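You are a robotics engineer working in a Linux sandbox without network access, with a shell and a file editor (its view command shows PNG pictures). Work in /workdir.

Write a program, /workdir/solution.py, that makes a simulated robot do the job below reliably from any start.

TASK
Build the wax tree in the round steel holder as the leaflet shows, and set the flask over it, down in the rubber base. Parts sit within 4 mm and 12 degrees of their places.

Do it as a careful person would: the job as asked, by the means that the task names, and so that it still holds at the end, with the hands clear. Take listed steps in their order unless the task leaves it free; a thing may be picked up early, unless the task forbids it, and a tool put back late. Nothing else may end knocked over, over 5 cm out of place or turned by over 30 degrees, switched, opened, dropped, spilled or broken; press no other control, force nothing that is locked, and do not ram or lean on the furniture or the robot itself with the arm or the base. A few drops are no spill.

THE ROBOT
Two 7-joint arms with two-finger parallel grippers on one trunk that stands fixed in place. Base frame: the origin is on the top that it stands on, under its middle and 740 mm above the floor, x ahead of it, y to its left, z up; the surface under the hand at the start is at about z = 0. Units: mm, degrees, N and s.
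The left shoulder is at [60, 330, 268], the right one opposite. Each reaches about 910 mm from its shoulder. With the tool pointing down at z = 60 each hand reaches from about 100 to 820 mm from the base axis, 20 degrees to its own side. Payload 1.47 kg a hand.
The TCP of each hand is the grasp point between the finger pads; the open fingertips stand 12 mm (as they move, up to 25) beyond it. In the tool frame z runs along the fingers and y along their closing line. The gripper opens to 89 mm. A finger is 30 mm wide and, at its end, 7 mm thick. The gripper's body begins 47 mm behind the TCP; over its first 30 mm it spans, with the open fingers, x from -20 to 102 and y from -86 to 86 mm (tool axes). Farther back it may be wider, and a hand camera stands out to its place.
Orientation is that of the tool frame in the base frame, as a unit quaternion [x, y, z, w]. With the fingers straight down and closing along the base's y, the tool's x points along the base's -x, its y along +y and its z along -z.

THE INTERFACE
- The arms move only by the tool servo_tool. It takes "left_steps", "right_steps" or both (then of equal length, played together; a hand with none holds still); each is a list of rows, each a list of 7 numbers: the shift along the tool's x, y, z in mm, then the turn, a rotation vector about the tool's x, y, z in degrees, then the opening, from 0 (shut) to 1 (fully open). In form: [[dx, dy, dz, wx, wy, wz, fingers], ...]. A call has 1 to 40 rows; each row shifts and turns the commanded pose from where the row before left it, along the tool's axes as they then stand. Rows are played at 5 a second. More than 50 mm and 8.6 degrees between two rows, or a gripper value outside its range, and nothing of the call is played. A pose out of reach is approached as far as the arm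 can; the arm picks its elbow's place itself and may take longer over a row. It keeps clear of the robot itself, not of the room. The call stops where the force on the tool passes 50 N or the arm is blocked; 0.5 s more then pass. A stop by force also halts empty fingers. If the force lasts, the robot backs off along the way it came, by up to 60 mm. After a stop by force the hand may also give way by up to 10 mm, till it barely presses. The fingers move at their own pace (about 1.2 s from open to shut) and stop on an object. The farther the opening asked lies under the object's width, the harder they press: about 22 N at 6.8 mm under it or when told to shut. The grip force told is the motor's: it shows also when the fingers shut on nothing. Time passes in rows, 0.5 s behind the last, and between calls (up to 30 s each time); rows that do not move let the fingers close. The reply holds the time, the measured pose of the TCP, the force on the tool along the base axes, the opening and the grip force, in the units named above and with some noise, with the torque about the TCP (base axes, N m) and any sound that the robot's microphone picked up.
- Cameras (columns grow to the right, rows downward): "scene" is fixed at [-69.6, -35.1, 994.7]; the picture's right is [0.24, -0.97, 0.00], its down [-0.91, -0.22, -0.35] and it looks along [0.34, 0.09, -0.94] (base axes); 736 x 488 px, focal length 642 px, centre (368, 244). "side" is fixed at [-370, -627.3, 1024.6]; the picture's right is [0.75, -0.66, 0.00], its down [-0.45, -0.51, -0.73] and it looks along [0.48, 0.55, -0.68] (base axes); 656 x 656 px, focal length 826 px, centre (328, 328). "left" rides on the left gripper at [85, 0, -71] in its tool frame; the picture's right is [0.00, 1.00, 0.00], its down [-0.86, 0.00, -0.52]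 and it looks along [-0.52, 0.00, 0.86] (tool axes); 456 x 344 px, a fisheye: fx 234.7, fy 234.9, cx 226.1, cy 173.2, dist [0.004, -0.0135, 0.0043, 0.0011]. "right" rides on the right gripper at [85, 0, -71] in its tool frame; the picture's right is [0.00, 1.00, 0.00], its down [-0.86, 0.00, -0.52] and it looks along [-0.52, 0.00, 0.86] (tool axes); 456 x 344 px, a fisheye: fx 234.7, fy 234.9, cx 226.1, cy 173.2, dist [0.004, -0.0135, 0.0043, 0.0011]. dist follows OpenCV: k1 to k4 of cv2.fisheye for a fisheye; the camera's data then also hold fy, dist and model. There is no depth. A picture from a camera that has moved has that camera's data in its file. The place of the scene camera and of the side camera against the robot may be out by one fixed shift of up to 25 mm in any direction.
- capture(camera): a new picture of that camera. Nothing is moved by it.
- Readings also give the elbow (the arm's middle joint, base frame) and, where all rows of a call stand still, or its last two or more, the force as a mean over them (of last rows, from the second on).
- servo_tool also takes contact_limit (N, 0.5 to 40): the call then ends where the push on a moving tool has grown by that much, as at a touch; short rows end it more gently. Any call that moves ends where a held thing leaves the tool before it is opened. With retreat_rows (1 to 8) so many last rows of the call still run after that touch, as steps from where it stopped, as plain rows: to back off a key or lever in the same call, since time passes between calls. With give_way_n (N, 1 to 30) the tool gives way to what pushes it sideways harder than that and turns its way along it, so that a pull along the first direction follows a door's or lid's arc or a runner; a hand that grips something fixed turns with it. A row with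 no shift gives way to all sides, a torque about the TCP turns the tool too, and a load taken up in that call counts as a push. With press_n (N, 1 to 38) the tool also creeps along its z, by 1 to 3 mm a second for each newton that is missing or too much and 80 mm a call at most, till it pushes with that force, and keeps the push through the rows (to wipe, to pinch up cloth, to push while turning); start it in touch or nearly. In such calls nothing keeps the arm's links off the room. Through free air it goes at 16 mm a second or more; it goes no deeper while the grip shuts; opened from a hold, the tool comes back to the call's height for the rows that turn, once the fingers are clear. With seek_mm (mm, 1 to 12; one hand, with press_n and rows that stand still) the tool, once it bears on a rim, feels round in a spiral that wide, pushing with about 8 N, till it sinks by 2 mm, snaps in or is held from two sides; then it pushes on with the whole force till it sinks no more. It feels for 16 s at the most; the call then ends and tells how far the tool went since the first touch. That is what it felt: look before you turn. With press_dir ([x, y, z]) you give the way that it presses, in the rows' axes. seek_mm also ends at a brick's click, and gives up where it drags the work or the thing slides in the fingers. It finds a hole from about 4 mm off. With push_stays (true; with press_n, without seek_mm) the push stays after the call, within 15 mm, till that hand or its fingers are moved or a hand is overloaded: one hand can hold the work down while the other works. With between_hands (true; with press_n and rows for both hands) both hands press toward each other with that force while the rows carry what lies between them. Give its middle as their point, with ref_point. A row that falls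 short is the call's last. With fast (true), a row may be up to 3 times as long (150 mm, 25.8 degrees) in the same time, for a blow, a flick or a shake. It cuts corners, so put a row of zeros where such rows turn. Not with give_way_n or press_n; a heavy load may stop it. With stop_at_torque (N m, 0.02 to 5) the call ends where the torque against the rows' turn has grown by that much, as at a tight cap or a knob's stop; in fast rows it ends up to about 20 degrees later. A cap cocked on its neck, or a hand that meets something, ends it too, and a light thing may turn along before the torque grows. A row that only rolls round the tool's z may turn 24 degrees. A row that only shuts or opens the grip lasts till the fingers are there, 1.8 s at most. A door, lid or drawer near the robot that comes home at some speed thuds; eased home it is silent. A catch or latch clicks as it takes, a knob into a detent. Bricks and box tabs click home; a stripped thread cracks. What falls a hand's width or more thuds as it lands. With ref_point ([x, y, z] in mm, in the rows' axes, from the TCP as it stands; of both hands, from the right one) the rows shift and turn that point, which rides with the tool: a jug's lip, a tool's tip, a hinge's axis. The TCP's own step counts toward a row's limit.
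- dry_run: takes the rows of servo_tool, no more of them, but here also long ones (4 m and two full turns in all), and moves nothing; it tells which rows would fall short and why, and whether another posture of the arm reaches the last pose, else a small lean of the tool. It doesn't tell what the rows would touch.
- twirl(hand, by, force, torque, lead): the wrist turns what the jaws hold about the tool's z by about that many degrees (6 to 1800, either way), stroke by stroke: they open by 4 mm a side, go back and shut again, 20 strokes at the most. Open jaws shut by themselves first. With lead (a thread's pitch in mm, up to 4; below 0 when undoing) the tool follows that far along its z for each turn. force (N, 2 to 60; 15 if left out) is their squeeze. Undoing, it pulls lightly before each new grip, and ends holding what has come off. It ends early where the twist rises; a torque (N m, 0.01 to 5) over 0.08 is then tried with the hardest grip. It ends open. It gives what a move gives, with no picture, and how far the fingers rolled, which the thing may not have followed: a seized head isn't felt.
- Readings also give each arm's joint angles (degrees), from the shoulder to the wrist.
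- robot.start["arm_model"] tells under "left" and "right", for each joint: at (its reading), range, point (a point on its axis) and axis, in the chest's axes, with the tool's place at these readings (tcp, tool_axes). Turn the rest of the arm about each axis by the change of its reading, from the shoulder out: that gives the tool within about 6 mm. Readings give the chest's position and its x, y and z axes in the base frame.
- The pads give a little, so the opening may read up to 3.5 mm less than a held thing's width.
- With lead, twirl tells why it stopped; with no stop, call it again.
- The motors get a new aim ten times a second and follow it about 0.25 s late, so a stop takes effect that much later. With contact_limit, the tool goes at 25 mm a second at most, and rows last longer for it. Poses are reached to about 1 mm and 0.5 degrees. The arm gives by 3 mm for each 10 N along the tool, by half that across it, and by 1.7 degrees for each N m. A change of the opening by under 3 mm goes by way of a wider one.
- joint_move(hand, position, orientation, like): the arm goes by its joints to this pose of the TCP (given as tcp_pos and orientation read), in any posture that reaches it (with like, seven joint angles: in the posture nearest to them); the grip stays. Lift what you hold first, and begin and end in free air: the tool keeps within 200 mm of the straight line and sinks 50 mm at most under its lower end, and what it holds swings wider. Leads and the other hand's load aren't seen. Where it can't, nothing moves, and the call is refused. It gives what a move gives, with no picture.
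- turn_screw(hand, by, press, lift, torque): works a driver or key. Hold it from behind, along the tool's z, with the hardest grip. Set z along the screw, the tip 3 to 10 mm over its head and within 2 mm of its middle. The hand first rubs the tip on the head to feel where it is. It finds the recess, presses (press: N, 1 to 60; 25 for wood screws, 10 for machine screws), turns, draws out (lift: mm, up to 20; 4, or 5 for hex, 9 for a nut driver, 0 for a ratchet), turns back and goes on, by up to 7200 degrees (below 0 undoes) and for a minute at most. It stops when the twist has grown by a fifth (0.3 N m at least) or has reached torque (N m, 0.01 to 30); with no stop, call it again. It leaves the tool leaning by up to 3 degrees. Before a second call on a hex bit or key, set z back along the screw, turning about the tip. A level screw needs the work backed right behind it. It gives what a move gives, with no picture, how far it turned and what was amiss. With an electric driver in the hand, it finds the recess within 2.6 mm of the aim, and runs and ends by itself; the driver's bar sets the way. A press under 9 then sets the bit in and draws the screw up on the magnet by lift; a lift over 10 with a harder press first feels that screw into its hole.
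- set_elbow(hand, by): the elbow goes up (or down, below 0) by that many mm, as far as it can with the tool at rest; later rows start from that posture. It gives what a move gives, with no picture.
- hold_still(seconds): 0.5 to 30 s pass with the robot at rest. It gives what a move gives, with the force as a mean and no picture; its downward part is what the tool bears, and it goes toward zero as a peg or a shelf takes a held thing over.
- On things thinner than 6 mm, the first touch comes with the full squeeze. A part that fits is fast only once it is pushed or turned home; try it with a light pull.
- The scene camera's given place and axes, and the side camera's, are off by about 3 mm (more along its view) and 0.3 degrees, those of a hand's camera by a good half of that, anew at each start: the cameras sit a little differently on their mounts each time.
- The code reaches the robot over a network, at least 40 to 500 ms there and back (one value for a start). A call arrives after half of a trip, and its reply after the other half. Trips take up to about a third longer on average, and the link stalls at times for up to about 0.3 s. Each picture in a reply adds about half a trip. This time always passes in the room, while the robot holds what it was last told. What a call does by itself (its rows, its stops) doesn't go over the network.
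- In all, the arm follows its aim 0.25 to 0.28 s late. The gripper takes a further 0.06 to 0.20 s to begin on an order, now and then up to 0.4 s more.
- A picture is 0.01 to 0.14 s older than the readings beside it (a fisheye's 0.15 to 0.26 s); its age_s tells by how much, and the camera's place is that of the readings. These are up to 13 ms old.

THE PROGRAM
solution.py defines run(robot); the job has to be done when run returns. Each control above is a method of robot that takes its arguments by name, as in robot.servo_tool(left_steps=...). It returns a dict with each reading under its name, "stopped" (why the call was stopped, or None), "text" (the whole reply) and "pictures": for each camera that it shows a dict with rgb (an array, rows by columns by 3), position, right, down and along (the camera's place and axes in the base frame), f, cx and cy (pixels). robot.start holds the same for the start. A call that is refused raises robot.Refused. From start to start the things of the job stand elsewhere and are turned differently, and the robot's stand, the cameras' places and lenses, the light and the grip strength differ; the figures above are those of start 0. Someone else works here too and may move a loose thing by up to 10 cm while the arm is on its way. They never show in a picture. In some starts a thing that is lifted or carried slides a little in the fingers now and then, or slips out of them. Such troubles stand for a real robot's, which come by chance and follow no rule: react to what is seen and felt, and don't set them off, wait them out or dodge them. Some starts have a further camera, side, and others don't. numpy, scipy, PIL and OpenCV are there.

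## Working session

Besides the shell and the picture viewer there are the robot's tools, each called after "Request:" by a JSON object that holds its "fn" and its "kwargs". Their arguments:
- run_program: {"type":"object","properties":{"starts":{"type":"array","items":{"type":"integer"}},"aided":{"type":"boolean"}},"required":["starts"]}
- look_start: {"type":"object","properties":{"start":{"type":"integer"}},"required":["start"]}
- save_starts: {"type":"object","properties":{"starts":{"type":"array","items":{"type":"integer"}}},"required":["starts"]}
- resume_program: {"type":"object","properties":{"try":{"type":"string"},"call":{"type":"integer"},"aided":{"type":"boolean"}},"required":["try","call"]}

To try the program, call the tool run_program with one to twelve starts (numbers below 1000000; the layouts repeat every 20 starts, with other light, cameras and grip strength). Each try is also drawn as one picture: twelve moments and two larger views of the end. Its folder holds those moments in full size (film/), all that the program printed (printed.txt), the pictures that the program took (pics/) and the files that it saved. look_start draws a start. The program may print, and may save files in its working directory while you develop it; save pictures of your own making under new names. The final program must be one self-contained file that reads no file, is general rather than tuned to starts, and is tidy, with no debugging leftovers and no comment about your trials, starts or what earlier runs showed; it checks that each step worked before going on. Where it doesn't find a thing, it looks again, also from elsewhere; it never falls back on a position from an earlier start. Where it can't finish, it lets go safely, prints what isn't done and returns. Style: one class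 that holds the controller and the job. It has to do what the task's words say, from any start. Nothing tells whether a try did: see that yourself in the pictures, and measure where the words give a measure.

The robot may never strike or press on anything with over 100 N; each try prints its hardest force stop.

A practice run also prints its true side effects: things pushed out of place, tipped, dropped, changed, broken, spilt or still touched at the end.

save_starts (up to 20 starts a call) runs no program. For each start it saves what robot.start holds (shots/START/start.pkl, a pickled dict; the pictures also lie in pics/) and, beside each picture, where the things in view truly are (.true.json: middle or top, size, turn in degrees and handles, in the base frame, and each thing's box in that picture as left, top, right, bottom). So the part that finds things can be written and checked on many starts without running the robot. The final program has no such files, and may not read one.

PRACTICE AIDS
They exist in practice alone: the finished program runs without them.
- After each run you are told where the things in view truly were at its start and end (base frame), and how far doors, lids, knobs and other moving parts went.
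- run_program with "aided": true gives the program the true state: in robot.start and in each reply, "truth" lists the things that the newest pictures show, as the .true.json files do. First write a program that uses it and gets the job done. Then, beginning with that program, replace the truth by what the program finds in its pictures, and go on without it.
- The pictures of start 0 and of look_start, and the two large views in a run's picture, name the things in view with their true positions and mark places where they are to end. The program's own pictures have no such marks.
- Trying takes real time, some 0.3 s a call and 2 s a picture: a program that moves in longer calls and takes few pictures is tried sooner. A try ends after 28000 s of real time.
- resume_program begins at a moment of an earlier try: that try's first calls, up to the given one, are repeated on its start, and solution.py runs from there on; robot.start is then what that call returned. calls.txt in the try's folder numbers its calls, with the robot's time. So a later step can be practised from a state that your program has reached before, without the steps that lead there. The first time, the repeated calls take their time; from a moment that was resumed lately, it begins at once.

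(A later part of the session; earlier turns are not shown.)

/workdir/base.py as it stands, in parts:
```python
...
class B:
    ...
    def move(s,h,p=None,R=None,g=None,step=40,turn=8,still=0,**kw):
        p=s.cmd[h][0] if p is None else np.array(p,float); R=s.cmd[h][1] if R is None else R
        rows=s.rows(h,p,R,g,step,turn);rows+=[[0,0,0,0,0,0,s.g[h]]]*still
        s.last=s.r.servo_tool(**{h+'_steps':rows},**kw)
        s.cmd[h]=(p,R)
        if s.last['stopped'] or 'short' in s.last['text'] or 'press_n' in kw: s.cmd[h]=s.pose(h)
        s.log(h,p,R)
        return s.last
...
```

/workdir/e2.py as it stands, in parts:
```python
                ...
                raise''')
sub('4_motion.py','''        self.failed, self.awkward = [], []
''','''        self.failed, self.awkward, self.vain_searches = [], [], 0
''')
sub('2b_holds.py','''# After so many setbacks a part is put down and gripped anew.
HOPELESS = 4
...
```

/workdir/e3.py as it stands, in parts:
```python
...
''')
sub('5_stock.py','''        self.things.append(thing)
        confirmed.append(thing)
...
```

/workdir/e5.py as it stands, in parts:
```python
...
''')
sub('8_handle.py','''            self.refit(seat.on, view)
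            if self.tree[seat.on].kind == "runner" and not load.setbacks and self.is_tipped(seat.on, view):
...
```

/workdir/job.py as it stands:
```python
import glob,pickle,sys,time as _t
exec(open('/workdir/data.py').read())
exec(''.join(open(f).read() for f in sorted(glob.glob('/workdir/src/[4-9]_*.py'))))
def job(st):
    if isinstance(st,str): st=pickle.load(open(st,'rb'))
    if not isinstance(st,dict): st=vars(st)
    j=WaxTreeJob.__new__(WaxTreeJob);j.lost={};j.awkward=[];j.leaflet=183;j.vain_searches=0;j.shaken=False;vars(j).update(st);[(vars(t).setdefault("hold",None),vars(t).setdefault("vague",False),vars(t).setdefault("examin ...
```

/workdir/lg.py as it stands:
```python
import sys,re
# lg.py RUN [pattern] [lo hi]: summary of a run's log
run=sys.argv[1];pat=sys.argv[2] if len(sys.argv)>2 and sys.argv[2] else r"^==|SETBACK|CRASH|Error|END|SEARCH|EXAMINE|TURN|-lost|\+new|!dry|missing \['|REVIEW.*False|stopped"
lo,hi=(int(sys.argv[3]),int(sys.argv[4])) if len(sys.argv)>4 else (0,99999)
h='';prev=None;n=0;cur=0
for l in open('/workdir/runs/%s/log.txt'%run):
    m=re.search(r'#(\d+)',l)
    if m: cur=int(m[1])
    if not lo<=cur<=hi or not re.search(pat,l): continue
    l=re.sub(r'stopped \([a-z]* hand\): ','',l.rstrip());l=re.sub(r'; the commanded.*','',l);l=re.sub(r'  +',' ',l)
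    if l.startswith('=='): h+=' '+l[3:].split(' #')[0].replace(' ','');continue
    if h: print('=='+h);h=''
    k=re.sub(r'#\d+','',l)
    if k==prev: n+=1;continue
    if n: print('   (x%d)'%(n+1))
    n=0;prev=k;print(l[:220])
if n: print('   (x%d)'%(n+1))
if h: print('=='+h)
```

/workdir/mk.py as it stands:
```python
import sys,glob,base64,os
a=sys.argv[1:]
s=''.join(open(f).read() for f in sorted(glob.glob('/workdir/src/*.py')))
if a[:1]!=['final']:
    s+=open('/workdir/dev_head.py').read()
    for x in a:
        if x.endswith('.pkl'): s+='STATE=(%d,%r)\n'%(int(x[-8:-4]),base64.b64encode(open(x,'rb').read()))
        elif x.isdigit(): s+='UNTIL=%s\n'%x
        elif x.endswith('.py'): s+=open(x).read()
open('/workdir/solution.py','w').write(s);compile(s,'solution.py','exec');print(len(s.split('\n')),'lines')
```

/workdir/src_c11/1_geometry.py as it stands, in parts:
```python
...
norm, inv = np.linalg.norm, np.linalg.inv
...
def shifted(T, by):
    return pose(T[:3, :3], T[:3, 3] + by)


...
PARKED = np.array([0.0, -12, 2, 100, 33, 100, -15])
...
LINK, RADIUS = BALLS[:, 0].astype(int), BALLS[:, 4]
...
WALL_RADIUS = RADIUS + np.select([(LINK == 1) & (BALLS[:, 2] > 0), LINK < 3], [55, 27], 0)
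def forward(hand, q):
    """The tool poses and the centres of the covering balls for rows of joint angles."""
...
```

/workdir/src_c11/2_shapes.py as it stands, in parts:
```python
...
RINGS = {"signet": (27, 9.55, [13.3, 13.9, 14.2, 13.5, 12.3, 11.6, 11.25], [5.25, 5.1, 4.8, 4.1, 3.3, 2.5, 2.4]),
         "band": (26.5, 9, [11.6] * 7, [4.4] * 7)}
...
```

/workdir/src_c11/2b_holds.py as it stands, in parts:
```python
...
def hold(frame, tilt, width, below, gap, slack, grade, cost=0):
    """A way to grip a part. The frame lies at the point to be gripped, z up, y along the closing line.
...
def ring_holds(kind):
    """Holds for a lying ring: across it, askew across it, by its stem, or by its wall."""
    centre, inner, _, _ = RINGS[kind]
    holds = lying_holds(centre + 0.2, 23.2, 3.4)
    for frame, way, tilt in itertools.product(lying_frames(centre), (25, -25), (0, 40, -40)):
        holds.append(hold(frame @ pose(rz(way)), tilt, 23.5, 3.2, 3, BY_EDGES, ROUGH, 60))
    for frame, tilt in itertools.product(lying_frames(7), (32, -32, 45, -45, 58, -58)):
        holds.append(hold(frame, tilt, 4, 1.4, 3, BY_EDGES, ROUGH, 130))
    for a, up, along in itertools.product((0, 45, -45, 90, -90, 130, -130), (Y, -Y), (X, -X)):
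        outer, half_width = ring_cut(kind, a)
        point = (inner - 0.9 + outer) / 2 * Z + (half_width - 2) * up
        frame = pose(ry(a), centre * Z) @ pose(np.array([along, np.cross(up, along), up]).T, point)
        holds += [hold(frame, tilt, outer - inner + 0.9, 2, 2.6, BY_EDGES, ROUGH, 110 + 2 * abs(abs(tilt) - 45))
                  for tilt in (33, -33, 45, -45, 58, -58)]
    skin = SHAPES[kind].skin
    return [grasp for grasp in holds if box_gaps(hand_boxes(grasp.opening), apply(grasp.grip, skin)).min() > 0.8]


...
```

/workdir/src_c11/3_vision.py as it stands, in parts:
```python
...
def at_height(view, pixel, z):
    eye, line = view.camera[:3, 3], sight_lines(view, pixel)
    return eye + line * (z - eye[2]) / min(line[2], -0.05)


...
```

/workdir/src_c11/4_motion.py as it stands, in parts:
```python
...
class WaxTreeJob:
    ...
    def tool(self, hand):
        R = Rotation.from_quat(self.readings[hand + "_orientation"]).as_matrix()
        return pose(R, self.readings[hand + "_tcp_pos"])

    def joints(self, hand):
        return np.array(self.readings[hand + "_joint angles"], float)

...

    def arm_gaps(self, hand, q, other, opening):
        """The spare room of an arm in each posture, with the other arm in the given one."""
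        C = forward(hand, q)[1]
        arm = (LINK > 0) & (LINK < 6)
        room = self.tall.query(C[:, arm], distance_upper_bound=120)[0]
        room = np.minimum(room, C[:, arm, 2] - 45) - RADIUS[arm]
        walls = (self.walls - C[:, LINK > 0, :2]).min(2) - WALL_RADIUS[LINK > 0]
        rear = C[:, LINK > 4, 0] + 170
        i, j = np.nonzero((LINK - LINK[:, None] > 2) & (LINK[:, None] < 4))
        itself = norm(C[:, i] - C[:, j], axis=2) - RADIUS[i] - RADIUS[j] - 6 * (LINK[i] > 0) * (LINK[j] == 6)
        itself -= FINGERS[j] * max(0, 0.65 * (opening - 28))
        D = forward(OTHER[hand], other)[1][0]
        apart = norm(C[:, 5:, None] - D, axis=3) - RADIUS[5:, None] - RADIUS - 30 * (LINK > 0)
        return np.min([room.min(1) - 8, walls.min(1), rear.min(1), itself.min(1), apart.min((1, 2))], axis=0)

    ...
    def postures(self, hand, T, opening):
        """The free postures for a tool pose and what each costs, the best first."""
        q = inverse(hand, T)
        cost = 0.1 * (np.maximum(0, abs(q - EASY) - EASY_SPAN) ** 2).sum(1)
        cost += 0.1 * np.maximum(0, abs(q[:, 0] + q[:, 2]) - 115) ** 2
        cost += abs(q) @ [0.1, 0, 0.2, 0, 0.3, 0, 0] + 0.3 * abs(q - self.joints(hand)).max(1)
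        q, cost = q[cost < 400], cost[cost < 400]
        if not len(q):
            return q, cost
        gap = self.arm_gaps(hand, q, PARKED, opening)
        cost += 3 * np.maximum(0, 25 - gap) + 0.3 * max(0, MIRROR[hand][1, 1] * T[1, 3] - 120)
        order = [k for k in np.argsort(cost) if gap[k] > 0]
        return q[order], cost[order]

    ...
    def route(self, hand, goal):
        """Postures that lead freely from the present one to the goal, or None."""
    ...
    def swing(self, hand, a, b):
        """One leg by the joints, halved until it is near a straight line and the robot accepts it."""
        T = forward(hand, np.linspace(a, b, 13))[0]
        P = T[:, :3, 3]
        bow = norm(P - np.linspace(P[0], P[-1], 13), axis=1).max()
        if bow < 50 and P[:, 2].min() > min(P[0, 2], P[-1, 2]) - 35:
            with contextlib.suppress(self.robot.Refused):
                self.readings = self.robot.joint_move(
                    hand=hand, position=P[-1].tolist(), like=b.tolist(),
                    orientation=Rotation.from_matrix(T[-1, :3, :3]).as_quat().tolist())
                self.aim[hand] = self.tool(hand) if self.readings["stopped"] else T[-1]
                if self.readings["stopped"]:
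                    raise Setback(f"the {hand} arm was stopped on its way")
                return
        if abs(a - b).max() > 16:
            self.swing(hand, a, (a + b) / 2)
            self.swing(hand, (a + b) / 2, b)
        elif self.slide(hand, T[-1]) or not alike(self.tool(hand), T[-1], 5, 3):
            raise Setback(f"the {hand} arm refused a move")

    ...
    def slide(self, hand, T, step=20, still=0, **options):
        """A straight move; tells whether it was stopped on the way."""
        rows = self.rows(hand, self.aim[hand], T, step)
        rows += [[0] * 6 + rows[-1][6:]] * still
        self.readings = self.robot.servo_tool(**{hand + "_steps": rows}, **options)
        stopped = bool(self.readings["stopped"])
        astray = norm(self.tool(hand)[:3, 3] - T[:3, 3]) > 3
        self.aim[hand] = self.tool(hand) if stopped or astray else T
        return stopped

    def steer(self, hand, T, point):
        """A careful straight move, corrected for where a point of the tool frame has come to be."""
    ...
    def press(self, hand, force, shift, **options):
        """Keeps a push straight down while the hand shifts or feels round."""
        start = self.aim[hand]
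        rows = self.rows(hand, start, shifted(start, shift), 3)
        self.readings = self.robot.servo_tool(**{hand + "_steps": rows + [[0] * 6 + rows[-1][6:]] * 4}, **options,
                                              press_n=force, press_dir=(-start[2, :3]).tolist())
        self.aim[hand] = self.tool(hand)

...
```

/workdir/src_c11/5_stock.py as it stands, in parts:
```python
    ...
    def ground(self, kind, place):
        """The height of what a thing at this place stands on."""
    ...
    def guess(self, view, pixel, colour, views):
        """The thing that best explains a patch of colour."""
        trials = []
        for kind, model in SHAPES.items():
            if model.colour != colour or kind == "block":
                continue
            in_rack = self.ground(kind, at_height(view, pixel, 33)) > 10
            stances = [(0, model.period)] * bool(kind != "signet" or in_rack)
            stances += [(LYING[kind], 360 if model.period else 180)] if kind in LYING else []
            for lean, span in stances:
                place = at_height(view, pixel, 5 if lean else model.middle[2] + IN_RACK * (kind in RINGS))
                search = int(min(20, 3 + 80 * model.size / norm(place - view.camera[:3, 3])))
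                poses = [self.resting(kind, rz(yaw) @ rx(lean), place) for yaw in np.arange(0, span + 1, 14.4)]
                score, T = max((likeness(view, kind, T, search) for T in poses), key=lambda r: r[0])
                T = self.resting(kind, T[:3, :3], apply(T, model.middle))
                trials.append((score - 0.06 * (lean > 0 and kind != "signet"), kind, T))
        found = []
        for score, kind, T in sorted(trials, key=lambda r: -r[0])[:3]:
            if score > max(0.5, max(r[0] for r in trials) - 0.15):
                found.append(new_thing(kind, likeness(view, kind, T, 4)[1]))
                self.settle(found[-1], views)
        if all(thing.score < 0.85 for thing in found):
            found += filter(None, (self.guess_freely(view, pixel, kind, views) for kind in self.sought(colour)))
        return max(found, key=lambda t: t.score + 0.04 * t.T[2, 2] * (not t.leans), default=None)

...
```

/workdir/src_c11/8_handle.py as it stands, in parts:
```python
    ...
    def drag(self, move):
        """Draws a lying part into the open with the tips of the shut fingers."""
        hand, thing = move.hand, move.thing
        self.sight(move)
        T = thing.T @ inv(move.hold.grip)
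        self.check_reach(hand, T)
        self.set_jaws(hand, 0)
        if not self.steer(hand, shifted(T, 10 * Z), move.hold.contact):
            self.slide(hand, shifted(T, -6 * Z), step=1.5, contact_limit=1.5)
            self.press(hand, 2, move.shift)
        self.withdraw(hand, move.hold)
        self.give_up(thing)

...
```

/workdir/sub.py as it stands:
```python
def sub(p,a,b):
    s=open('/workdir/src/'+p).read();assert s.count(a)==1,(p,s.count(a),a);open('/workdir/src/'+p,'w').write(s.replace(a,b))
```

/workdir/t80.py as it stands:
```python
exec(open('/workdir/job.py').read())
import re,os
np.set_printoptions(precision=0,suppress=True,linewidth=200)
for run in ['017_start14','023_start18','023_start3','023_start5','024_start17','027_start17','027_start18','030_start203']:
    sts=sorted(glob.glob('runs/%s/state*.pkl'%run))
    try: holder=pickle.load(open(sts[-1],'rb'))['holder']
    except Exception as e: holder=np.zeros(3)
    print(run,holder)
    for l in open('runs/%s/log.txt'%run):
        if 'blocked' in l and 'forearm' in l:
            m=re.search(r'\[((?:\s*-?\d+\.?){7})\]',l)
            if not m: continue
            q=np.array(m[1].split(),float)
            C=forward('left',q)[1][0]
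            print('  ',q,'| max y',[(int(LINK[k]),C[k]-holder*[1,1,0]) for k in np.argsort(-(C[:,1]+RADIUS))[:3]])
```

```bash
cd /workdir; sed -i 's|m=re.search.*|m=re.search(r" w \\S+ \\[([-\\d ]+)\\]",l)|' t80.py; python t80.py; grep -n -B4 -A3 blocked runs/030_start203/log.txt | cut -c1-250
```

```text
017_start14 [337. -70.   0.]
   [ 26. -31.  -1. 136.  20.  54.  20.] | max y [(3, array([-334.,  529.,  545.])), (3, array([-315.,  521.,  620.])), (3, array([-265.,  453.,  600.]))]
023_start18 [337. -70.   0.]
023_start3 [337. -70.   0.]
   [ 25. -38.  16. 153.  -7.  38.  76.] | max y [(3, array([-356.,  516.,  545.])), (3, array([-337.,  486.,  613.])), (2, array([-396.,  448.,  473.]))]
   [ 30. -36.  16. 156. -14.  35.  84.] | max y [(3, array([-337.,  518.,  549.])), (3, array([-316.,  483.,  614.])), (2, array([-385.,  454.,  477.]))]
   [ 50. -29.  10. 155. -36.  53. 127.] | max y [(3, array([-270.,  515.,  557.])), (3, array([-250.,  473.,  619.])), (2, array([-341.,  469.,  490.]))]
023_start5 [237. -70.   0.]
024_start17 [0. 0. 0.]
027_start17 [337. -70.   0.]
   [ -43.   32.   85.  152.  -33.   91. -155.] | max y [(3, array([-75., 528., 467.])), (3, array([-11., 495., 494.])), (2, array([-125.,  471.,  514.]))]
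   [ -44.   31.   87.  152.  -32.   91. -153.] | max y [(3, array([-78., 526., 471.])), (3, array([-16., 492., 501.])), (2, array([-131.,  469.,  518.]))]
027_start18 [337. -70.   0.]
   [  28.  -61.   44.  158. -122.    8.  -64.] | max y [(3, array([-447.,  522.,  498.])), (2, array([-504.,  480.,  443.])), (2, array([-463.,  478.,  401.]))]
   [  23.  -61.   32.  147. -100.   13.  -51.] | max y [(3, array([-453.,  527.,  491.])), (3, array([-475.,  500.,  559.])), (2, array([-504.,  466.,  449.]))]
030_start203 [337. -70.   0.]
   [ 30. -37.  16. 156. -15.  35.  86.] | max y [(3, array([-342.,  520.,  547.])), (3, array([-321.,  486.,  613.])), (2, array([-388.,  456.,  475.]))]
426-   #409 664s servo l [256.   30.6  48.9] F [-0.4 -0.2  1. ] w 22.7 L3 TOUCH 
427-   #410 665s servo l [256.   31.   50.1] F [-1.5 -0.3  0.4] w 22.7 L  
428-   #411 667s servo l [255.5  32.1 104.5] F [ 0.1  0.8 -1. ] w 22.7 L  
429-SETBACK #411 signet 2 the signet did not go in
430:   #413 672s joint l [354.8  92.8 239.6] F [-0.2  0.4  0.1] w 22.7 [ 30 -37  16 156 -15  35  86] !DEV like [  0 -12   2 100  33 100 -15] stopped (left hand): the arm was blocked (forearm on something outside); the commanded pose is now the measur
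431-SETBACK #413 signet 2 the left arm was stopped on its way
432-   #415 676s joint l [454.8 -64.  455.4] F [ 0.6 -0.7 -0.9] w 22.7 [36 -4  5 95 15 62 55]  
433-   #417 capture left
```

View /workdir/runs/031_start203/pics/000_side.png

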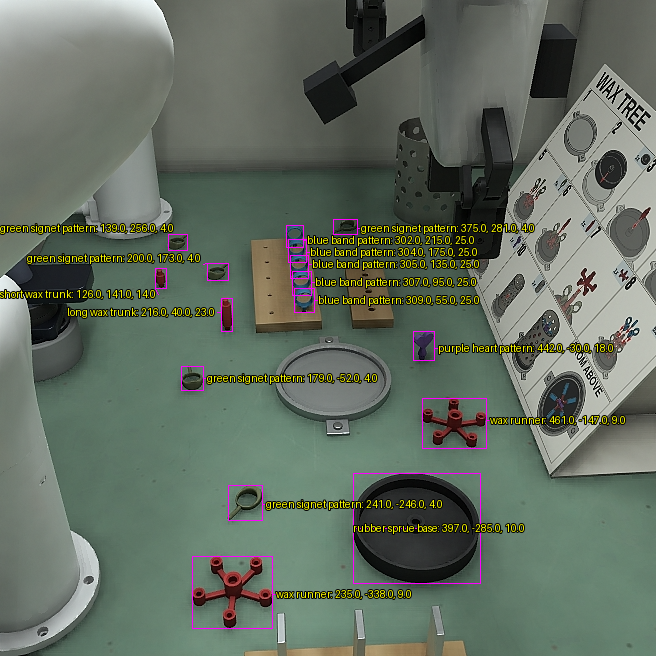

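```bash
cd /workdir; ls runs/030_start203/state04*.pkl | head; cat > t81.py <<'E'
exec(open('/workdir/job.py').read())
np.set_printoptions(precision=0,suppress=True,linewidth=200)
j=job('runs/030_start203/state0412.pkl');a=j.joints('left');print(a)
for q in np.linspace(a,PARKED,11):
    T,C=forward('left',q);C=C[0]
    print(q,T[0,:3,3],j.arm_gaps('left',q,PARKED,20),(C[:,1]+WALL_RADIUS).max()-j.walls[1],C[12:14,1]-j.holder[1])
print(j.route('left',PARKED))
E
python t81.py; python lg.py 030_start203 . 370 414 | cut -c1-200 | grep -v servo
```

```text
runs/030_start203/state0412.pkl
runs/030_start203/state0414.pkl
runs/030_start203/state0437.pkl
runs/030_start203/state0449.pkl
runs/030_start203/state0475.pkl
runs/030_start203/state0482.pkl
runs/030_start203/state0493.pkl
[ 74.  14.   1. 126. -31.  78. 153.]
[ 74.  14.   1. 126. -31.  78. 153.] [256.  32. 105.] [16.] -63.088580755437306 [303. 245.]
[ 67.  12.   1. 123. -25.  80. 136.] [277.  45. 126.] [73.] -63.088580755437306 [330. 280.]
[ 60.   9.   2. 121. -19.  82. 119.] [296.  57. 149.] [74.] -63.088580755437306 [358. 315.]
[ 52.   6.   2. 118. -12.  84. 103.] [314.  68. 175.] [34.] -63.088580755437306 [385. 350.]
[ 45.   4.   2. 115.  -6.  87.  86.] [333.  79. 203.] [39.] -63.088580755437306 [410. 383.]
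[ 37.   1.   2. 113.   1.  89.  69.] [351.  91. 234.] [74.] -63.088580755437306 [433. 414.]
[ 30.  -1.   2. 110.   7.  91.  52.] [370. 103. 269.] [54.] -54.150708276374814 [453. 440.]
[ 22.  -4.   2. 108.  14.  93.  35.] [387. 118. 307.] [38.] -38.4595718029197 [469. 461.]
[ 15.  -7.   2. 105.  20.  96.  19.] [403. 136. 349.] [27.] -27.148469093567996 [480. 476.]
[  7.  -9.   2. 103.  27.  98.   2.] [416. 155. 393.] [21.] -20.582336133978686 [486. 485.]
[  0. -12.   2. 100.  33. 100. -15.] [424. 177. 440.] [19.] -18.975629900599984 [488. 488.]
[array([  0., -12.,   2., 100.,  33., 100., -15.])]
 #370 capture right
 #371 614s joint l [454.9 -63.7 455.9] F [ 0.2 0. -1.3] w 22.7 [ 39 -4 1 96 15 61 145]
 #373 capture left
 #374 capture right
 GAUGE #374 4 signet agree 0.70 dfoot [-0.7 -0.2 0.4] drot [ 0.6 -0.5 -0.1]
 #375 618s joint l [331.9 -52.1 245.6] F [-0.2 -0.4 0.5] w 22.7 [ 47 3 12 110 -8 72 148]
 #376 620s joint l [256.8 31.9 143.4] F [-0.5 -1.3 0.1] w 22.7 [ 76 10 1 124 -31 83 150]
 #377 621s joint l [256.6 31.9 98.3] F [-0.2 -0.2 -0.2] w 22.7 [ 75 15 1 126 -32 77 153]
 INSERT #377 rack left yaw 150 lean 45
 #379 capture left
 GAUGE #379 1 signet agree 0.79 dfoot [-1.4 -0. -1.5] drot [-0.5 -3.9 0.3]
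 RACKSHIFT [-0.6 0.7 0. ]
SETBACK #411 signet 2 the signet did not go in
 #413 672s joint l [354.8 92.8 239.6] F [-0.2 0.4 0.1] w 22.7 [ 30 -37 16 156 -15 35 86] !DEV like [ 0 -12 2 100 33 100 -15] the arm was blocked (forearm on something outside)
SETBACK #413 signet 2 the left arm was stopped on its way
```

```bash
cd /workdir; cat > ex40.py <<'E'
def run(robot):
    r=robot
    def q_(): return np.array(o['left_joint angles'])
    def go(q,tag=''):
        nonlocal o
        o=r.hold_still(seconds=0.5);t=o['time_s'];a=q_()
        T=forward('left',q)[0][0]
        try:
            o=r.joint_move(hand='left',position=T[:3,3].tolist(),orientation=Rotation.from_matrix(T[:3,:3]).as_quat().tolist(),like=list(map(float,q)))
            print(tag,'%.1fs'%(o['time_s']-t),'max %.0f norm %.0f'%(abs(q-a).max(),norm(q-a)),q_().round(),o['stopped'])
            if tag=='t': print(o['text'])
        except r.Refused as e: print(tag,'REFUSED',q,e)
    o=r.start;a=q_();print(a)
    for n in (8,4,3,2):
        print('n',n)
        for q in np.linspace(a,PARKED,n+1)[1:]: go(q,'t' if n==2 else '')
        for q in np.linspace(PARKED,a,9)[1:]: go(q,'  back')
    go(PARKED,'t')
E
python mk.py ex40.py
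```

```text
2262 lines
```

Request:
{"fn": "resume_program", "kwargs": {"try": "030_start203", "call": 412, "aided": true}}

```text
start 203: the program ran to its end; ended at 804 s after 100 calls; force stops 0; side effects: wt signet3 is still touched; picture: runs/032_start203/film.png
truly, at the start (base frame, mm): rubber sprue base middle [397.0, -285.0, 10.0], turned -28.0 degrees; short wax trunk middle [126.0, 141.0, 14.0], turned -7.0 degrees; wax runner middle [235.0, -338.0, 9.0], turned -148.0 degrees; green signet pattern middle [139.0, 256.0, 4.0], turned -23.0 degrees; green signet pattern middle [375.0, 281.0, 4.0], turned 124.0 degrees; green signet pattern middle [200.0, 173.0, 4.0], turned -26.0 degrees; green signet pattern middle [241.0, -246.0, 4.0], turned 140.0 degrees; green signet pattern middle [179.0, -52.0, 4.0], turned 11.0 degrees; long wax trunk middle [216.0, 40.0, 23.0], turned 145.0 degrees; wax runner middle [461.0, -147.0, 9.0], turned 99.0 degrees; blue band pattern middle [302.0, 215.0, 25.0], turned 3.0 degrees; blue band pattern middle [304.0, 175.0, 25.0], turned 3.0 degrees; blue band pattern middle [305.0, 135.0, 25.0], turned 3.0 degrees; blue band pattern middle [307.0, 95.0, 25.0], turned 3.0 degrees; blue band pattern middle [309.0, 55.0, 25.0], turned 3.0 degrees; purple heart pattern middle [442.0, -30.0, 18.0], turned -155.0 degrees
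truly, at the end (base frame, mm): rubber sprue base middle [337.0, -71.0, 14.0], turned -31.0 degrees; short wax trunk middle [338.0, -71.0, 26.0], turned -1.0 degrees; wax runner middle [235.0, -338.0, 9.0], turned -148.0 degrees; green signet pattern middle [139.0, 256.0, 4.0], turned -23.0 degrees; green signet pattern middle [375.0, 281.0, 4.0], turned 124.0 degrees; green signet pattern middle [378.0, 94.0, 221.0], turned 114.0 degrees; green signet pattern middle [228.0, 200.0, 18.0], turned -167.0 degrees; green signet pattern middle [349.0, -45.0, 23.0], turned 61.0 degrees; long wax trunk middle [216.0, 40.0, 23.0], turned 145.0 degrees; wax runner middle [340.0, -69.0, 41.0], turned 128.0 degrees; blue band pattern middle [301.0, 215.0, 25.0], turned 3.0 degrees; blue band pattern middle [303.0, 175.0, 25.0], turned 3.0 degrees; blue band pattern middle [305.0, 135.0, 25.0], turned 3.0 degrees; blue band pattern middle [307.0, 95.0, 25.0], turned 3.0 degrees; blue band pattern middle [308.0, 55.0, 25.0], turned 3.0 degrees; purple heart pattern middle [442.0, -30.0, 18.0], turned -155.0 degrees
position: [-0.0, 0.1, 268.1]
chest axes: [[1.0, 0.0, 0.0], [0.0, 1.0, 0.0], [0.0, 0.0, 1.0]]
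t 2.6s max 84 norm 107 [  0. -12.   2. 100.  33. 100. -15.] None
time_s: 778.9
left_tcp_pos: [424.5, 176.5, 439.8]
left_orientation: [0.942, -0.171, -0.033, 0.286]
left_wrist_force: [-0.2, 0.4, -0.5]
left_moment: [0.01, -0.01, -0.01]
left_gripper_width: 22.9
left_gripper_force: 20.6
left_joint angles: [0.2, -12.1, 1.8, 100.2, 33.1, 99.8, -15.2]
left_elbow: [48.5, 326.5, 566.3]
right_tcp_pos: [424.7, -176.6, 439.8]
right_orientation: [0.944, 0.17, -0.034, -0.282]
right_wrist_force: [0.5, -0.5, 0.7]
right_moment: [-0.01, 0.0, 0.01]
right_gripper_width: 88.9
right_gripper_force: 0.0
right_joint angles: [2.2, -12.0, 0.3, 100.0, 32.4, 99.7, -14.6]
right_elbow: [52.4, -333.9, 565.3]
chest position: [-0.0, 0.1, 268.1]
chest axes: [[1.0, 0.0, 0.0], [0.0, 1.0, 0.0], [0.0, 0.0, 1.0]]
  back 1.3s max 21 norm 25 [  8.  -8.   3. 103.  25.  97.   6.] None
  back 1.4s max 21 norm 26 [ 11.  -6.   9. 107.  17.  94.  27.] None
  back 1.4s max 22 norm 30 [ 15.  -2.  15. 110.   9.  91.  48.] None
  back 1.4s max 23 norm 36 [ 19.   2.  20. 113.   0.  88.  70.] None
  back 1.4s max 27 norm 40 [ 46.   5.   2. 116.  -7.  86.  90.] None
  back 1.4s max 21 norm 25 [ 52.   8.   6. 119. -16.  83. 112.] None
  back 1.4s max 21 norm 27 [ 64.  12.   3. 122. -24.  80. 133.] None
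  back 1.4s max 21 norm 26 [ 71.  15.   5. 126. -32.  77. 154.] None
t 3.0s max 169 norm 200 [ 31. -36.  12. 156. -11.  34.  78.] stopped (left hand): the arm was blocked; the commanded pose is now the measured one
time_s: 804.2
left_tcp_pos: [359.6, 93.8, 242.8]
left_orientation: [0.94, 0.227, 0.225, 0.118]
left_wrist_force: [0.7, 0.8, -0.6]
left_moment: [0.0, -0.02, -0.05]
left_gripper_width: 22.9
left_gripper_force: 21.0
left_joint angles: [31.0, -36.5, 12.3, 156.4, -11.4, 33.9, 77.9]
left_elbow: [-57.5, 388.8, 533.7]
right_tcp_pos: [424.6, -176.4, 439.8]
right_orientation: [0.943, 0.171, -0.034, -0.282]
right_wrist_force: [-0.1, -0.3, 0.0]
right_moment: [0.0, 0.02, -0.01]
right_gripper_width: 88.9
right_gripper_force: 0.0
right_joint angles: [2.2, -12.0, 0.3, 100.0, 32.4, 99.7, -14.6]
right_elbow: [52.4, -333.9, 565.3]
the left forearm leant on something, up to 63 N
chest position: [-0.0, 0.2, 268.1]
chest axes: [[1.0, 0.0002, 0.0], [-0.0002, 1.0, 0.0], [0.0, 0.0, 1.0]]
hardest press of base, trunk or arm so far: 59 N
stops so far: 1
stopped (left hand): the arm was blocked; the commanded pose is now the measured one
```

```bash
cd /workdir; grep -v "^left_\|^right_\|^chest\|back 1\." runs/032_start203/printed.txt | cut -c1-200; grep -h "REFUSED" runs/029*/log.txt | cut -c1-30 | sort | uniq -c; grep -l "leant" runs/*/printed.txt runs/*/calls.txt 2>/dev/null | head -20
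```

```text
[ 74.7  15.3   1.1 125.8 -31.5  76.8 153.5]
n 8
 1.4s max 21 norm 25 [ 67.  12.  -1. 123. -23.  80. 132.] None
 1.4s max 21 norm 25 [ 60.   8.  -3. 119. -15.  82. 111.] None
 1.4s max 21 norm 27 [ 54.   5.  -6. 116.  -7.  85.  90.] None
 1.4s max 21 norm 30 [ 48.   2. -10. 113.   1.  89.  69.] None
 1.4s max 21 norm 33 [ 44.  -2. -14. 110.   9.  91.  48.] None
 1.5s max 25 norm 37 [ 20.  -5.   1. 106.  17.  94.  27.] None
 1.3s max 21 norm 26 [ 10.  -9.   1. 103.  25.  97.   6.] None
 1.3s max 21 norm 26 [  1. -12.   1. 100.  33. 100. -15.] None
n 4
 1.8s max 43 norm 50 [ 57.   9.   0. 119. -15.  83. 111.] None
 1.8s max 42 norm 50 [ 46.   2.  -7. 113.   1.  89.  69.] None
 1.7s max 42 norm 54 [ 20.  -5.   1. 106.  17.  94.  27.] None
 1.8s max 42 norm 51 [  0. -12.   2. 100.  33. 100. -15.] None
n 3
 2.1s max 56 norm 66 [ 56.   6.  -4. 117. -10.  85.  97.] None
 2.1s max 56 norm 69 [ 29.  -3.  -2. 108.  11.  92.  42.] None
 2.1s max 57 norm 69 [  1. -12.   1. 100.  33. 100. -15.] None
n 2
t 2.5s max 84 norm 100 [ 52.   2. -13. 113.   1.  88.  69.] None
time_s: 775.0
t 2.6s max 84 norm 107 [  0. -12.   2. 100.  33. 100. -15.] None
time_s: 778.9
t 3.0s max 169 norm 200 [ 31. -36.  12. 156. -11.  34.  78.] stopped (left hand): the arm was blocked; the commanded pose is now the measured one
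time_s: 804.2
the left forearm leant on something, up to 63 N
hardest press of base, trunk or arm so far: 59 N
stops so far: 1
stopped (left hand): the arm was blocked; the commanded pose is now the measured one
     21    !REFUSED joint_move it foun
runs/002_start0/printed.txt
runs/032_start203/printed.txt
```

```bash
cd /workdir; python lg.py 027_start17 . 505 535 | cut -c1-210
```

```text
 #505 capture right
 REFIT #505 lower runner [-0. -0.1] yaw -36.0 -> -35.5 agree 0.75
 CONFIRM #505 signet 4 ['0.91']
== signet5
PICK #505 right signet[169.1 297.2 4.2] y26 t85 s0.96 tilt 40 cost 197 hold 30 rack
 #506 816s joint r [171.2 292.8 130.6] F [-0.7 1.1 0.4] w 50.4 [ 28 37 52 116 6 12 125]
 !REFUSED joint_move it found no way th right [171. 293. 85.] [ 29.8 42.9 49.1 116.5 2. 5.8 124.5]
 #507 818s servo r [171.2 292.3 103.3] F [0. 0.3 0.5] w 50.4 L ["right hand out of reach, approached as far as the arm can: row 2 (row 2: the arm would meet the robot's body; short by 4.0 mm and 0.0 degrees)"]
SETBACK #507 signet 5 the right arm refused a move
PICK #508 left signet[169.1 297.2 4.2] y26 t85 s0.96 tilt 57 cost 188 hold 47 rack
 #509 824s joint r [296.7 229. 114.9] F [-0.1 -0.4 -1.1] w 50.4 [ 25 30 41 114 12 24 97]
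 #510 825s joint r [233.9 189.3 296. ] F [0.4 0.4 0.2] w 50.4 [ 38 0 40 113 -27 51 110]
 #511 827s joint r [407.4 -20.4 334.4] F [-0.4 0.3 0.2] w 50.4 [ 22 -6 19 107 2 75 48]
 #512 829s joint r [ 424.3 -177.1 440.8] F [-0.3 0.7 -0.5] w 50.4 [ 2 -12 0 100 33 100 -15]
 #513 832s joint l [298.6 209.2 162. ] F [0.2 0.2 0.4] w 49.9 [-12 8 36 125 2 95 -91]
 #514 834s joint l [182.5 268. 77.8] F [-0.9 -0.3 0.4] w 49.9 [ -34 30 80 150 -31 91 -164]
 #516 capture left
 #518 837s servo l [182.6 268. 77.9] F [-0.9 -0.2 0. ] w 28.8 L
 #519 840s servo l [174.5 286.9 47.1] F [ 0.3 -1. 0.1] w 28.8 L4
 #520 842s servo l [174.7 286.9 27.4] F [ 0.7 0. -0.3] w 28.8 L3
 #521 843s servo l [174.8 287. 27.4] F [-0.2 0.6 0.6] w 22.8 L
 #522 845s servo l [174.6 287. 73.3] F [ 0.3 -0.3 -0.3] w 22.8 L stopped in row 6 (left hand): the arm was blocked (forearm on something outside)
 got w 22.8 (23.2) signet[168.9 297.7 4.2] y26 t85 s0.96
 #523 847s joint l [175.5 284. 76. ] F [-0.3 0. -0.1] w 22.8 [ -42 33 84 153 -34 92 -158] !DEV like [ -28 21 59 138 -15 95 -119] the arm was blocked
SETBACK #523 signet 5 the left arm was stopped on its way
 #525 850s joint l [176.4 281.7 78.3] F [-0.6 -0.8 -0.6] w 22.8 [ -43 32 85 152 -33 91 -155] !DEV like [ -29 19 58 136 -13 94 -113] the arm was blocked (forearm on something outside)
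SETBACK #525 signet 5 the left arm was stopped on its way
 #527 852s joint l [176.7 280.1 79. ] F [-0.5 -0.4 -0.1] w 22.8 [ -43 31 86 152 -32 91 -154] !DEV like [ -27 16 54 133 -8 95 -104] the arm was blocked
SETBACK #527 signet 5 the left arm was stopped on its way
 #529 855s joint l [177.3 277.9 80.5] F [0.1 0. 1. ] w 22.8 [ -44 31 87 152 -32 91 -153] !DEV like [ -27 15 55 133 -8 94 -103] the arm was blocked (forearm on something outside)
SETBACK #529 signet 5 the left arm was stopped on its way
 #531 858s joint l [177.9 275.5 82.1] F [0.6 0.5 0.5] w 22.8 [ -45 30 88 152 -31 90 -152] !DEV like [ -28 15 56 133 -8 94 -102] the arm was blocked
SETBACK #531 signet 5 the left arm was stopped on its way
 #533 874s joint l [196.3 -56.1 84.6] F [0.4 0.9 0.3] w 22.8 [ 40 56 40 79 -14 112 -156]
 #535 876s servo l [196.4 -55.4 40.5] F [1.1 0.5 0.4] w 22.8 L3
```

```bash
cd /workdir; cat > e1.py <<'E'
from sub import sub
sub('4_motion.py','''    def arm_gaps(self, hand, q, other, opening):''','''    def wall_gaps(self, hand, q):
        return ((self.walls - forward(hand, q)[1][:, LINK > 0, :2]).min(2) - WALL_RADIUS[LINK > 0]).min(1)

    def arm_gaps(self, hand, q, other, opening):''')
sub('4_motion.py','''        walls = (self.walls - C[:, LINK > 0, :2]).min(2) - WALL_RADIUS[LINK > 0]
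        rear''','''        walls = (self.walls - C[:, LINK > 0, :2]).min(2) - WALL_RADIUS[LINK > 0]
        rear''')
sub('4_motion.py','''        order = [k for k in np.argsort(cost) if gap[k] > 0]''','''        cost += 4 * np.maximum(0, 30 - self.wall_gaps(hand, q))
        order = [k for k in np.argsort(cost) if gap[k] > 0]''')
sub('4_motion.py','''        if bow < 50 and P[:, 2].min()''','''        if bow < 50 and abs(a - b).max() < 80 and P[:, 2].min()''')
sub('4_motion.py','''"""One leg by the joints, halved until it is near a straight line and the robot accepts it."""''','''"""One leg by the joints, halved until it is short and nearly straight and the robot accepts it."""''')
E
python e1.py; cat sub.py
cat > ex41.py <<'E'
def run(robot):
    r=robot;o=r.start
    def show(tag):
        q=np.array(o['left_joint angles']);C=forward('left',q)[1][0]
        print(tag,q.round(),'tcp',o['left_tcp_pos'],'ball y',(C[12:14,1]+70).round(),'elbow',o['left_elbow'],o['stopped'],[l for l in o['text'].split('\n') if 'lean' in l or 'elbow went' in l])
    show('start')
    for by in (10,15,25):
        o=r.set_elbow(hand='left',by=by);show(by)
    print(o['text'])
E
python mk.py ex41.py
```

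```text
def sub(p,a,b):
    s=open('/workdir/src/'+p).read();assert s.count(a)==1,(p,s.count(a),a);open('/workdir/src/'+p,'w').write(s.replace(a,b))
2257 lines
```

Request:
{"fn": "resume_program", "kwargs": {"try": "027_start17", "call": 522, "aided": true}}

```text
start 17: the program ran to its end; ended at 846 s after 3 calls; force stops 0; side effects: wt signet3 is still touched; picture: runs/033_start17/film.png
truly, at the start (base frame, mm): rubber sprue base middle [495.0, -221.0, 10.0], turned 83.0 degrees; short wax trunk middle [172.0, 170.0, 14.0], turned 97.0 degrees; wax runner middle [288.0, -231.0, 9.0], turned -70.0 degrees; green signet pattern middle [481.0, 155.0, 4.0], turned -55.0 degrees; green signet pattern middle [189.0, 104.0, 4.0], turned -16.0 degrees; green signet pattern middle [166.0, 304.0, 4.0], turned 26.0 degrees; green signet pattern middle [312.0, -17.0, 13.0], turned -5.0 degrees; green signet pattern middle [200.0, -176.0, 4.0], turned -136.0 degrees; long wax trunk middle [249.0, 6.0, 23.0], turned -71.0 degrees; wax runner middle [180.0, -34.0, 9.0], turned 157.0 degrees; blue band pattern middle [312.0, 231.0, 25.0], turned 2.0 degrees; blue band pattern middle [313.0, 191.0, 25.0], turned 2.0 degrees; blue band pattern middle [315.0, 151.0, 25.0], turned 2.0 degrees; blue band pattern middle [316.0, 111.0, 25.0], turned 2.0 degrees; blue band pattern middle [318.0, 71.0, 25.0], turned 2.0 degrees; purple heart pattern middle [290.0, 329.0, 18.0], turned -155.0 degrees
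truly, at the end (base frame, mm): rubber sprue base middle [336.0, -70.0, 14.0], turned 83.0 degrees; short wax trunk middle [336.0, -70.0, 26.0], turned 97.0 degrees; wax runner middle [288.0, -231.0, 9.0], turned -70.0 degrees; green signet pattern middle [359.0, -75.0, 63.0], turned -31.0 degrees; green signet pattern middle [305.0, -61.0, 53.0], turned -179.0 degrees; green signet pattern middle [167.0, 302.0, 54.0], turned 26.0 degrees; green signet pattern middle [359.0, -44.0, 51.0], turned -145.0 degrees; green signet pattern middle [325.0, -35.0, 44.0], turned 119.0 degrees; long wax trunk middle [249.0, 6.0, 23.0], turned -71.0 degrees; wax runner middle [337.0, -65.0, 42.0], turned 130.0 degrees; blue band pattern middle [312.0, 230.0, 25.0], turned 3.0 degrees; blue band pattern middle [313.0, 190.0, 25.0], turned 3.0 degrees; blue band pattern middle [315.0, 150.0, 25.0], turned 3.0 degrees; blue band pattern middle [317.0, 110.0, 25.0], turned 3.0 degrees; blue band pattern middle [319.0, 70.0, 25.0], turned 3.0 degrees; purple heart pattern middle [290.0, 329.0, 18.0], turned -155.0 degrees
start [ -41.   34.   85.  153.  -35.   93. -161.] tcp [175.5, 285.3, 78.1] ball y [525. 490.] elbow [221.0, 399.7, 510.8] stopped in row 6 (left hand): the arm was blocked (forearm on something outside); the commanded pose is now the measured one ['the left forearm leant on something, up to 45 N']
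10 [ -40.   31.   85.  153.  -33.   92. -163.] tcp [175.2, 285.3, 77.6] ball y [517. 480.] elbow [209.1, 388.8, 514.8] None ['the left forearm leant on something, up to 15 N']
15 [ -39.   24.   84.  154.  -30.   88. -168.] tcp [175.1, 285.4, 77.6] ball y [496. 455.] elbow [188.4, 369.1, 537.4] None []
25 [ -38.   16.   83.  154.  -26.   85. -173.] tcp [175.2, 285.5, 77.6] ball y [474. 430.] elbow [161.1, 342.4, 545.3] None []
time_s: 845.9
left_tcp_pos: [175.2, 285.5, 77.6]
left_orientation: [0.471, 0.743, 0.259, -0.399]
left_wrist_force: [0.1, 0.0, -0.8]
left_moment: [-0.01, 0.0, 0.02]
left_gripper_width: 22.8
left_gripper_force: 28.1
left_joint angles: [-37.7, 16.5, 83.4, 154.4, -25.5, 84.7, -173.2]
left_elbow: [161.1, 342.4, 545.3]
right_tcp_pos: [424.6, -176.2, 440.3]
right_orientation: [0.942, 0.17, -0.036, -0.286]
right_wrist_force: [0.7, 0.5, 0.1]
right_moment: [0.0, 0.03, 0.01]
right_gripper_width: 50.2
right_gripper_force: 0.0
right_joint angles: [4.4, -12.0, -1.8, 100.1, 32.5, 99.6, -14.3]
right_elbow: [51.8, -333.2, 564.9]
chest position: [0.1, 0.2, 268.0]
chest axes: [[1.0, 0.0, 0.0], [0.0, 1.0, 0.0], [0.0, 0.0, 1.0]]
hardest press of base, trunk or arm so far: 40 N
stops so far: 1
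```

```bash
cd /workdir; cat > e1.py <<'E'
from sub import sub
sub('4_motion.py','''        self.aim[hand] = self.tool(hand) if stopped or astray else T
        return stopped''','''        self.aim[hand] = self.tool(hand) if stopped or astray else T
        if self.wall_gaps(hand, self.joints(hand))[0] < 0:
            self.readings = self.robot.set_elbow(hand=hand, by=20)
        return stopped''')
sub('4_motion.py','''"""A straight move; tells whether it was stopped on the way."""''','''"""A straight move; tells whether it was stopped. An elbow that wanders towards a wall is lifted."""''')
sub('5_stock.py','''            in_rack = self.ground(kind, at_height(view, pixel, 33)) > 10
            stances = [(0, model.period)] * bool(kind != "signet" or in_rack)
''','''            top = at_height(view, pixel, 33)
            may_stand = self.ground(kind, top) > 10 or (kind == "band" and norm((top - self.holder)[:2]) > 75)
            stances = [(0, model.period)] * bool(may_stand or kind not in RINGS)
''')
sub('8_handle.py','''            self.slide(hand, shifted(T, -6 * Z), step=1.5, contact_limit=1.5)
            self.press(hand, 2, move.shift)''','''            self.slide(hand, shifted(T, -6 * Z), step=1.5, contact_limit=3)
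            self.press(hand, 2, 0 * X)
            self.press(hand, 2, move.shift)''')
sub('2b_holds.py','''        holds += [hold(frame, tilt, outer - inner + 0.9, 2, 2.6,''','''        holds += [hold(frame, tilt, outer - inner + 0.9, 2 + 0.5 * (half_width - 2.4), 2.6,''')
E
python e1.py; python lg.py 030_start208 "PICK|SETBACK|DRAG|EXAM|DROP" 1300 1500; python lg.py 030_start209 . 1175 1190; python lg.py 030_start200 . 480 500
```

```text
EXAMINE #1329 signet[530.9 121.5 10.4] y-121 t101 s0.84L
SETBACK #1339 signet 5 there is no way to grip the signet
DRAG #1340 left signet[531.1 122.4 10.9] y114 t82 s0.80L [-37.6 -13.7 0. ] tilt 0
PICK #1365 left signet[511.9 135.2 4.2] y21 t85 s0.95 tilt 40 cost 74 hold 30 rack
SETBACK #1375 signet 5 the signet was not gripped
EXAMINE #1376 signet[511.2 135.7 4.2] y21 t85 s0.00
PICK #1386 right signet[511.7 135.4 4.2] y22 t85 s0.96 tilt 40 cost 58 hold 30 rack
SETBACK #1402 signet 5 the signet was not gripped
EXAMINE #1403 signet[511.7 134.9 4.2] y22 t85 s0.00
PICK #1419 left signet[511.6 135. 4.2] y22 t85 s0.95 tilt 40 cost 248 hold 30 rack
SETBACK #1433 signet 5 the signet was not gripped
EXAMINE #1434 signet[511.4 135.1 4.2] y21 t85 s0.00
PICK #1445 right signet[511.9 135.2 4.2] y22 t85 s0.97 tilt 40 cost 205 hold 30 rack
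SETBACK #1462 signet 5 the signet was not gripped
EXAMINE #1463 signet[511.4 134.9 4.2] y21 t85 s0.00
PICK #1479 left signet[511.8 134.9 4.2] y21 t85 s0.95 tilt 30 cost 86 hold 40 aside
SETBACK #1492 signet 5 the signet was not gripped
EXAMINE #1493 signet[511.8 134.9 4.2] y21 t85 s0.00
 #1176 capture right
 #1178 2008s servo r [448. -93.4 88.7] F [-0.3 -0.3 -0.4] w 9.9 L
 #1179 2010s servo r [446.4 -93.9 53.3] F [-0.3 0. -0.6] w 9.9 L4
 #1180 2012s servo r [446.8 -95. 34.9] F [-0.2 0.4 -0.5] w 9.9 L3
 #1181 2014s servo r [447.6 -94.5 37. ] F [-0.2 0.1 3.1] w 0.0 L
 #1182 2015s servo r [446.6 -94.7 36.1] F [-0.1 0.4 0.1] w 8.2 L
 #1183 2017s servo r [445.7 -95.1 92.2] F [ 0.1 0.5 -0.1] w 8.2 L
 #1184 2018s servo r [445.7 -95.1 91.8] F [-0.6 0. 0.1] w 49.5 L
SETBACK #1184 band 4 the band was not gripped
EXAMINE #1185 band[443. -85.2 4.4] y-118 t90 s0.00
 #1186 2022s joint r [445.7 -94.5 137. ] F [-0.4 -0.6 0.1] w 49.5 [ 2 32 31 94 -4 89 -157]
 #1187 2023s joint r [437.8 -84.4 125.3] F [ 0.7 0.3 -0.9] w 49.5 [ 23 2 13 135 -14 38 -114]
 #1188 2025s servo r [437.8 -84.4 125.1] F [-0.5 0.3 0.9] w 88.6 L
 #1190 capture right
 #481 capture left
 +new #481 short trunk[512.6 99.9 6. ] y159 t90 s0.97
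EXAMINE #481 short trunk[512.6 99.9 6. ] y159 t90 s0.97
 #482 900s joint l [521.6 101.7 148.4] F [-0.6 -0.4 -0.5] w 88.6 [ 21 10 8 120 -13 44 -119]
 #483 900s joint l [521.7 101.1 103.2] F [-0.2 0.2 0.4] w 88.6 [ 27 15 2 122 -14 38 -118]
 #485 capture left
 #486 903s joint l [521.3 101.5 149. ] F [-0.6 1.1 0.1] w 88.6 [ 26 10 3 120 -12 44 -120]
 #487 907s joint l [468. 119.7 90.8] F [ 0.2 -0.6 0.2] w 88.6 [ 32 4 -5 144 -3 18 8]
 #489 capture left
 +new #489 short trunk[512.7 100.3 5.9] y159 t90 s0.98
 -> ['short trunk[512.7 100.3 5.9] y159 t90 s0.98']
SETBACK #489 short trunk there is no way to grip the short trunk
DRAG #490 left short trunk[512.7 100.3 5.9] y159 t90 s0.98 [-37.6 -13.7 0. ] tilt 30
 #491 926s servo l [468. 119.6 90.7] F [-0.6 0.2 0.1] w 50.0 L
 #492 928s joint l [513.5 99.2 75.4] F [0.9 0.4 0.2] w 50.0 [ 17 14 9 144 -2 -8 -3]
 #494 capture left
 #496 931s servo l [513.6 99.5 75.8] F [-0.1 -0.9 -0.5] w 0.1 L
 #497 933s servo l [512.9 100.6 51.4] F [-0.1 -0.4 0.2] w 0.1 L4
 #498 934s servo l [513.3 100.1 51. ] F [ 1. 0.3 -0.2] w 0.1 L
 #499 936s servo l [513.2 99.8 48.4] F [-0.8 0.1 0.3] w 0.1 L1.5 TOUCH
 #500 940s servo l [476.1 86.7 32.3] F [-0.8 -0.5 0.4] w 0.1 L
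 SEEK #500 ["left joints allow a turn about the tool's z of: [290.0, -290.0]"]
```

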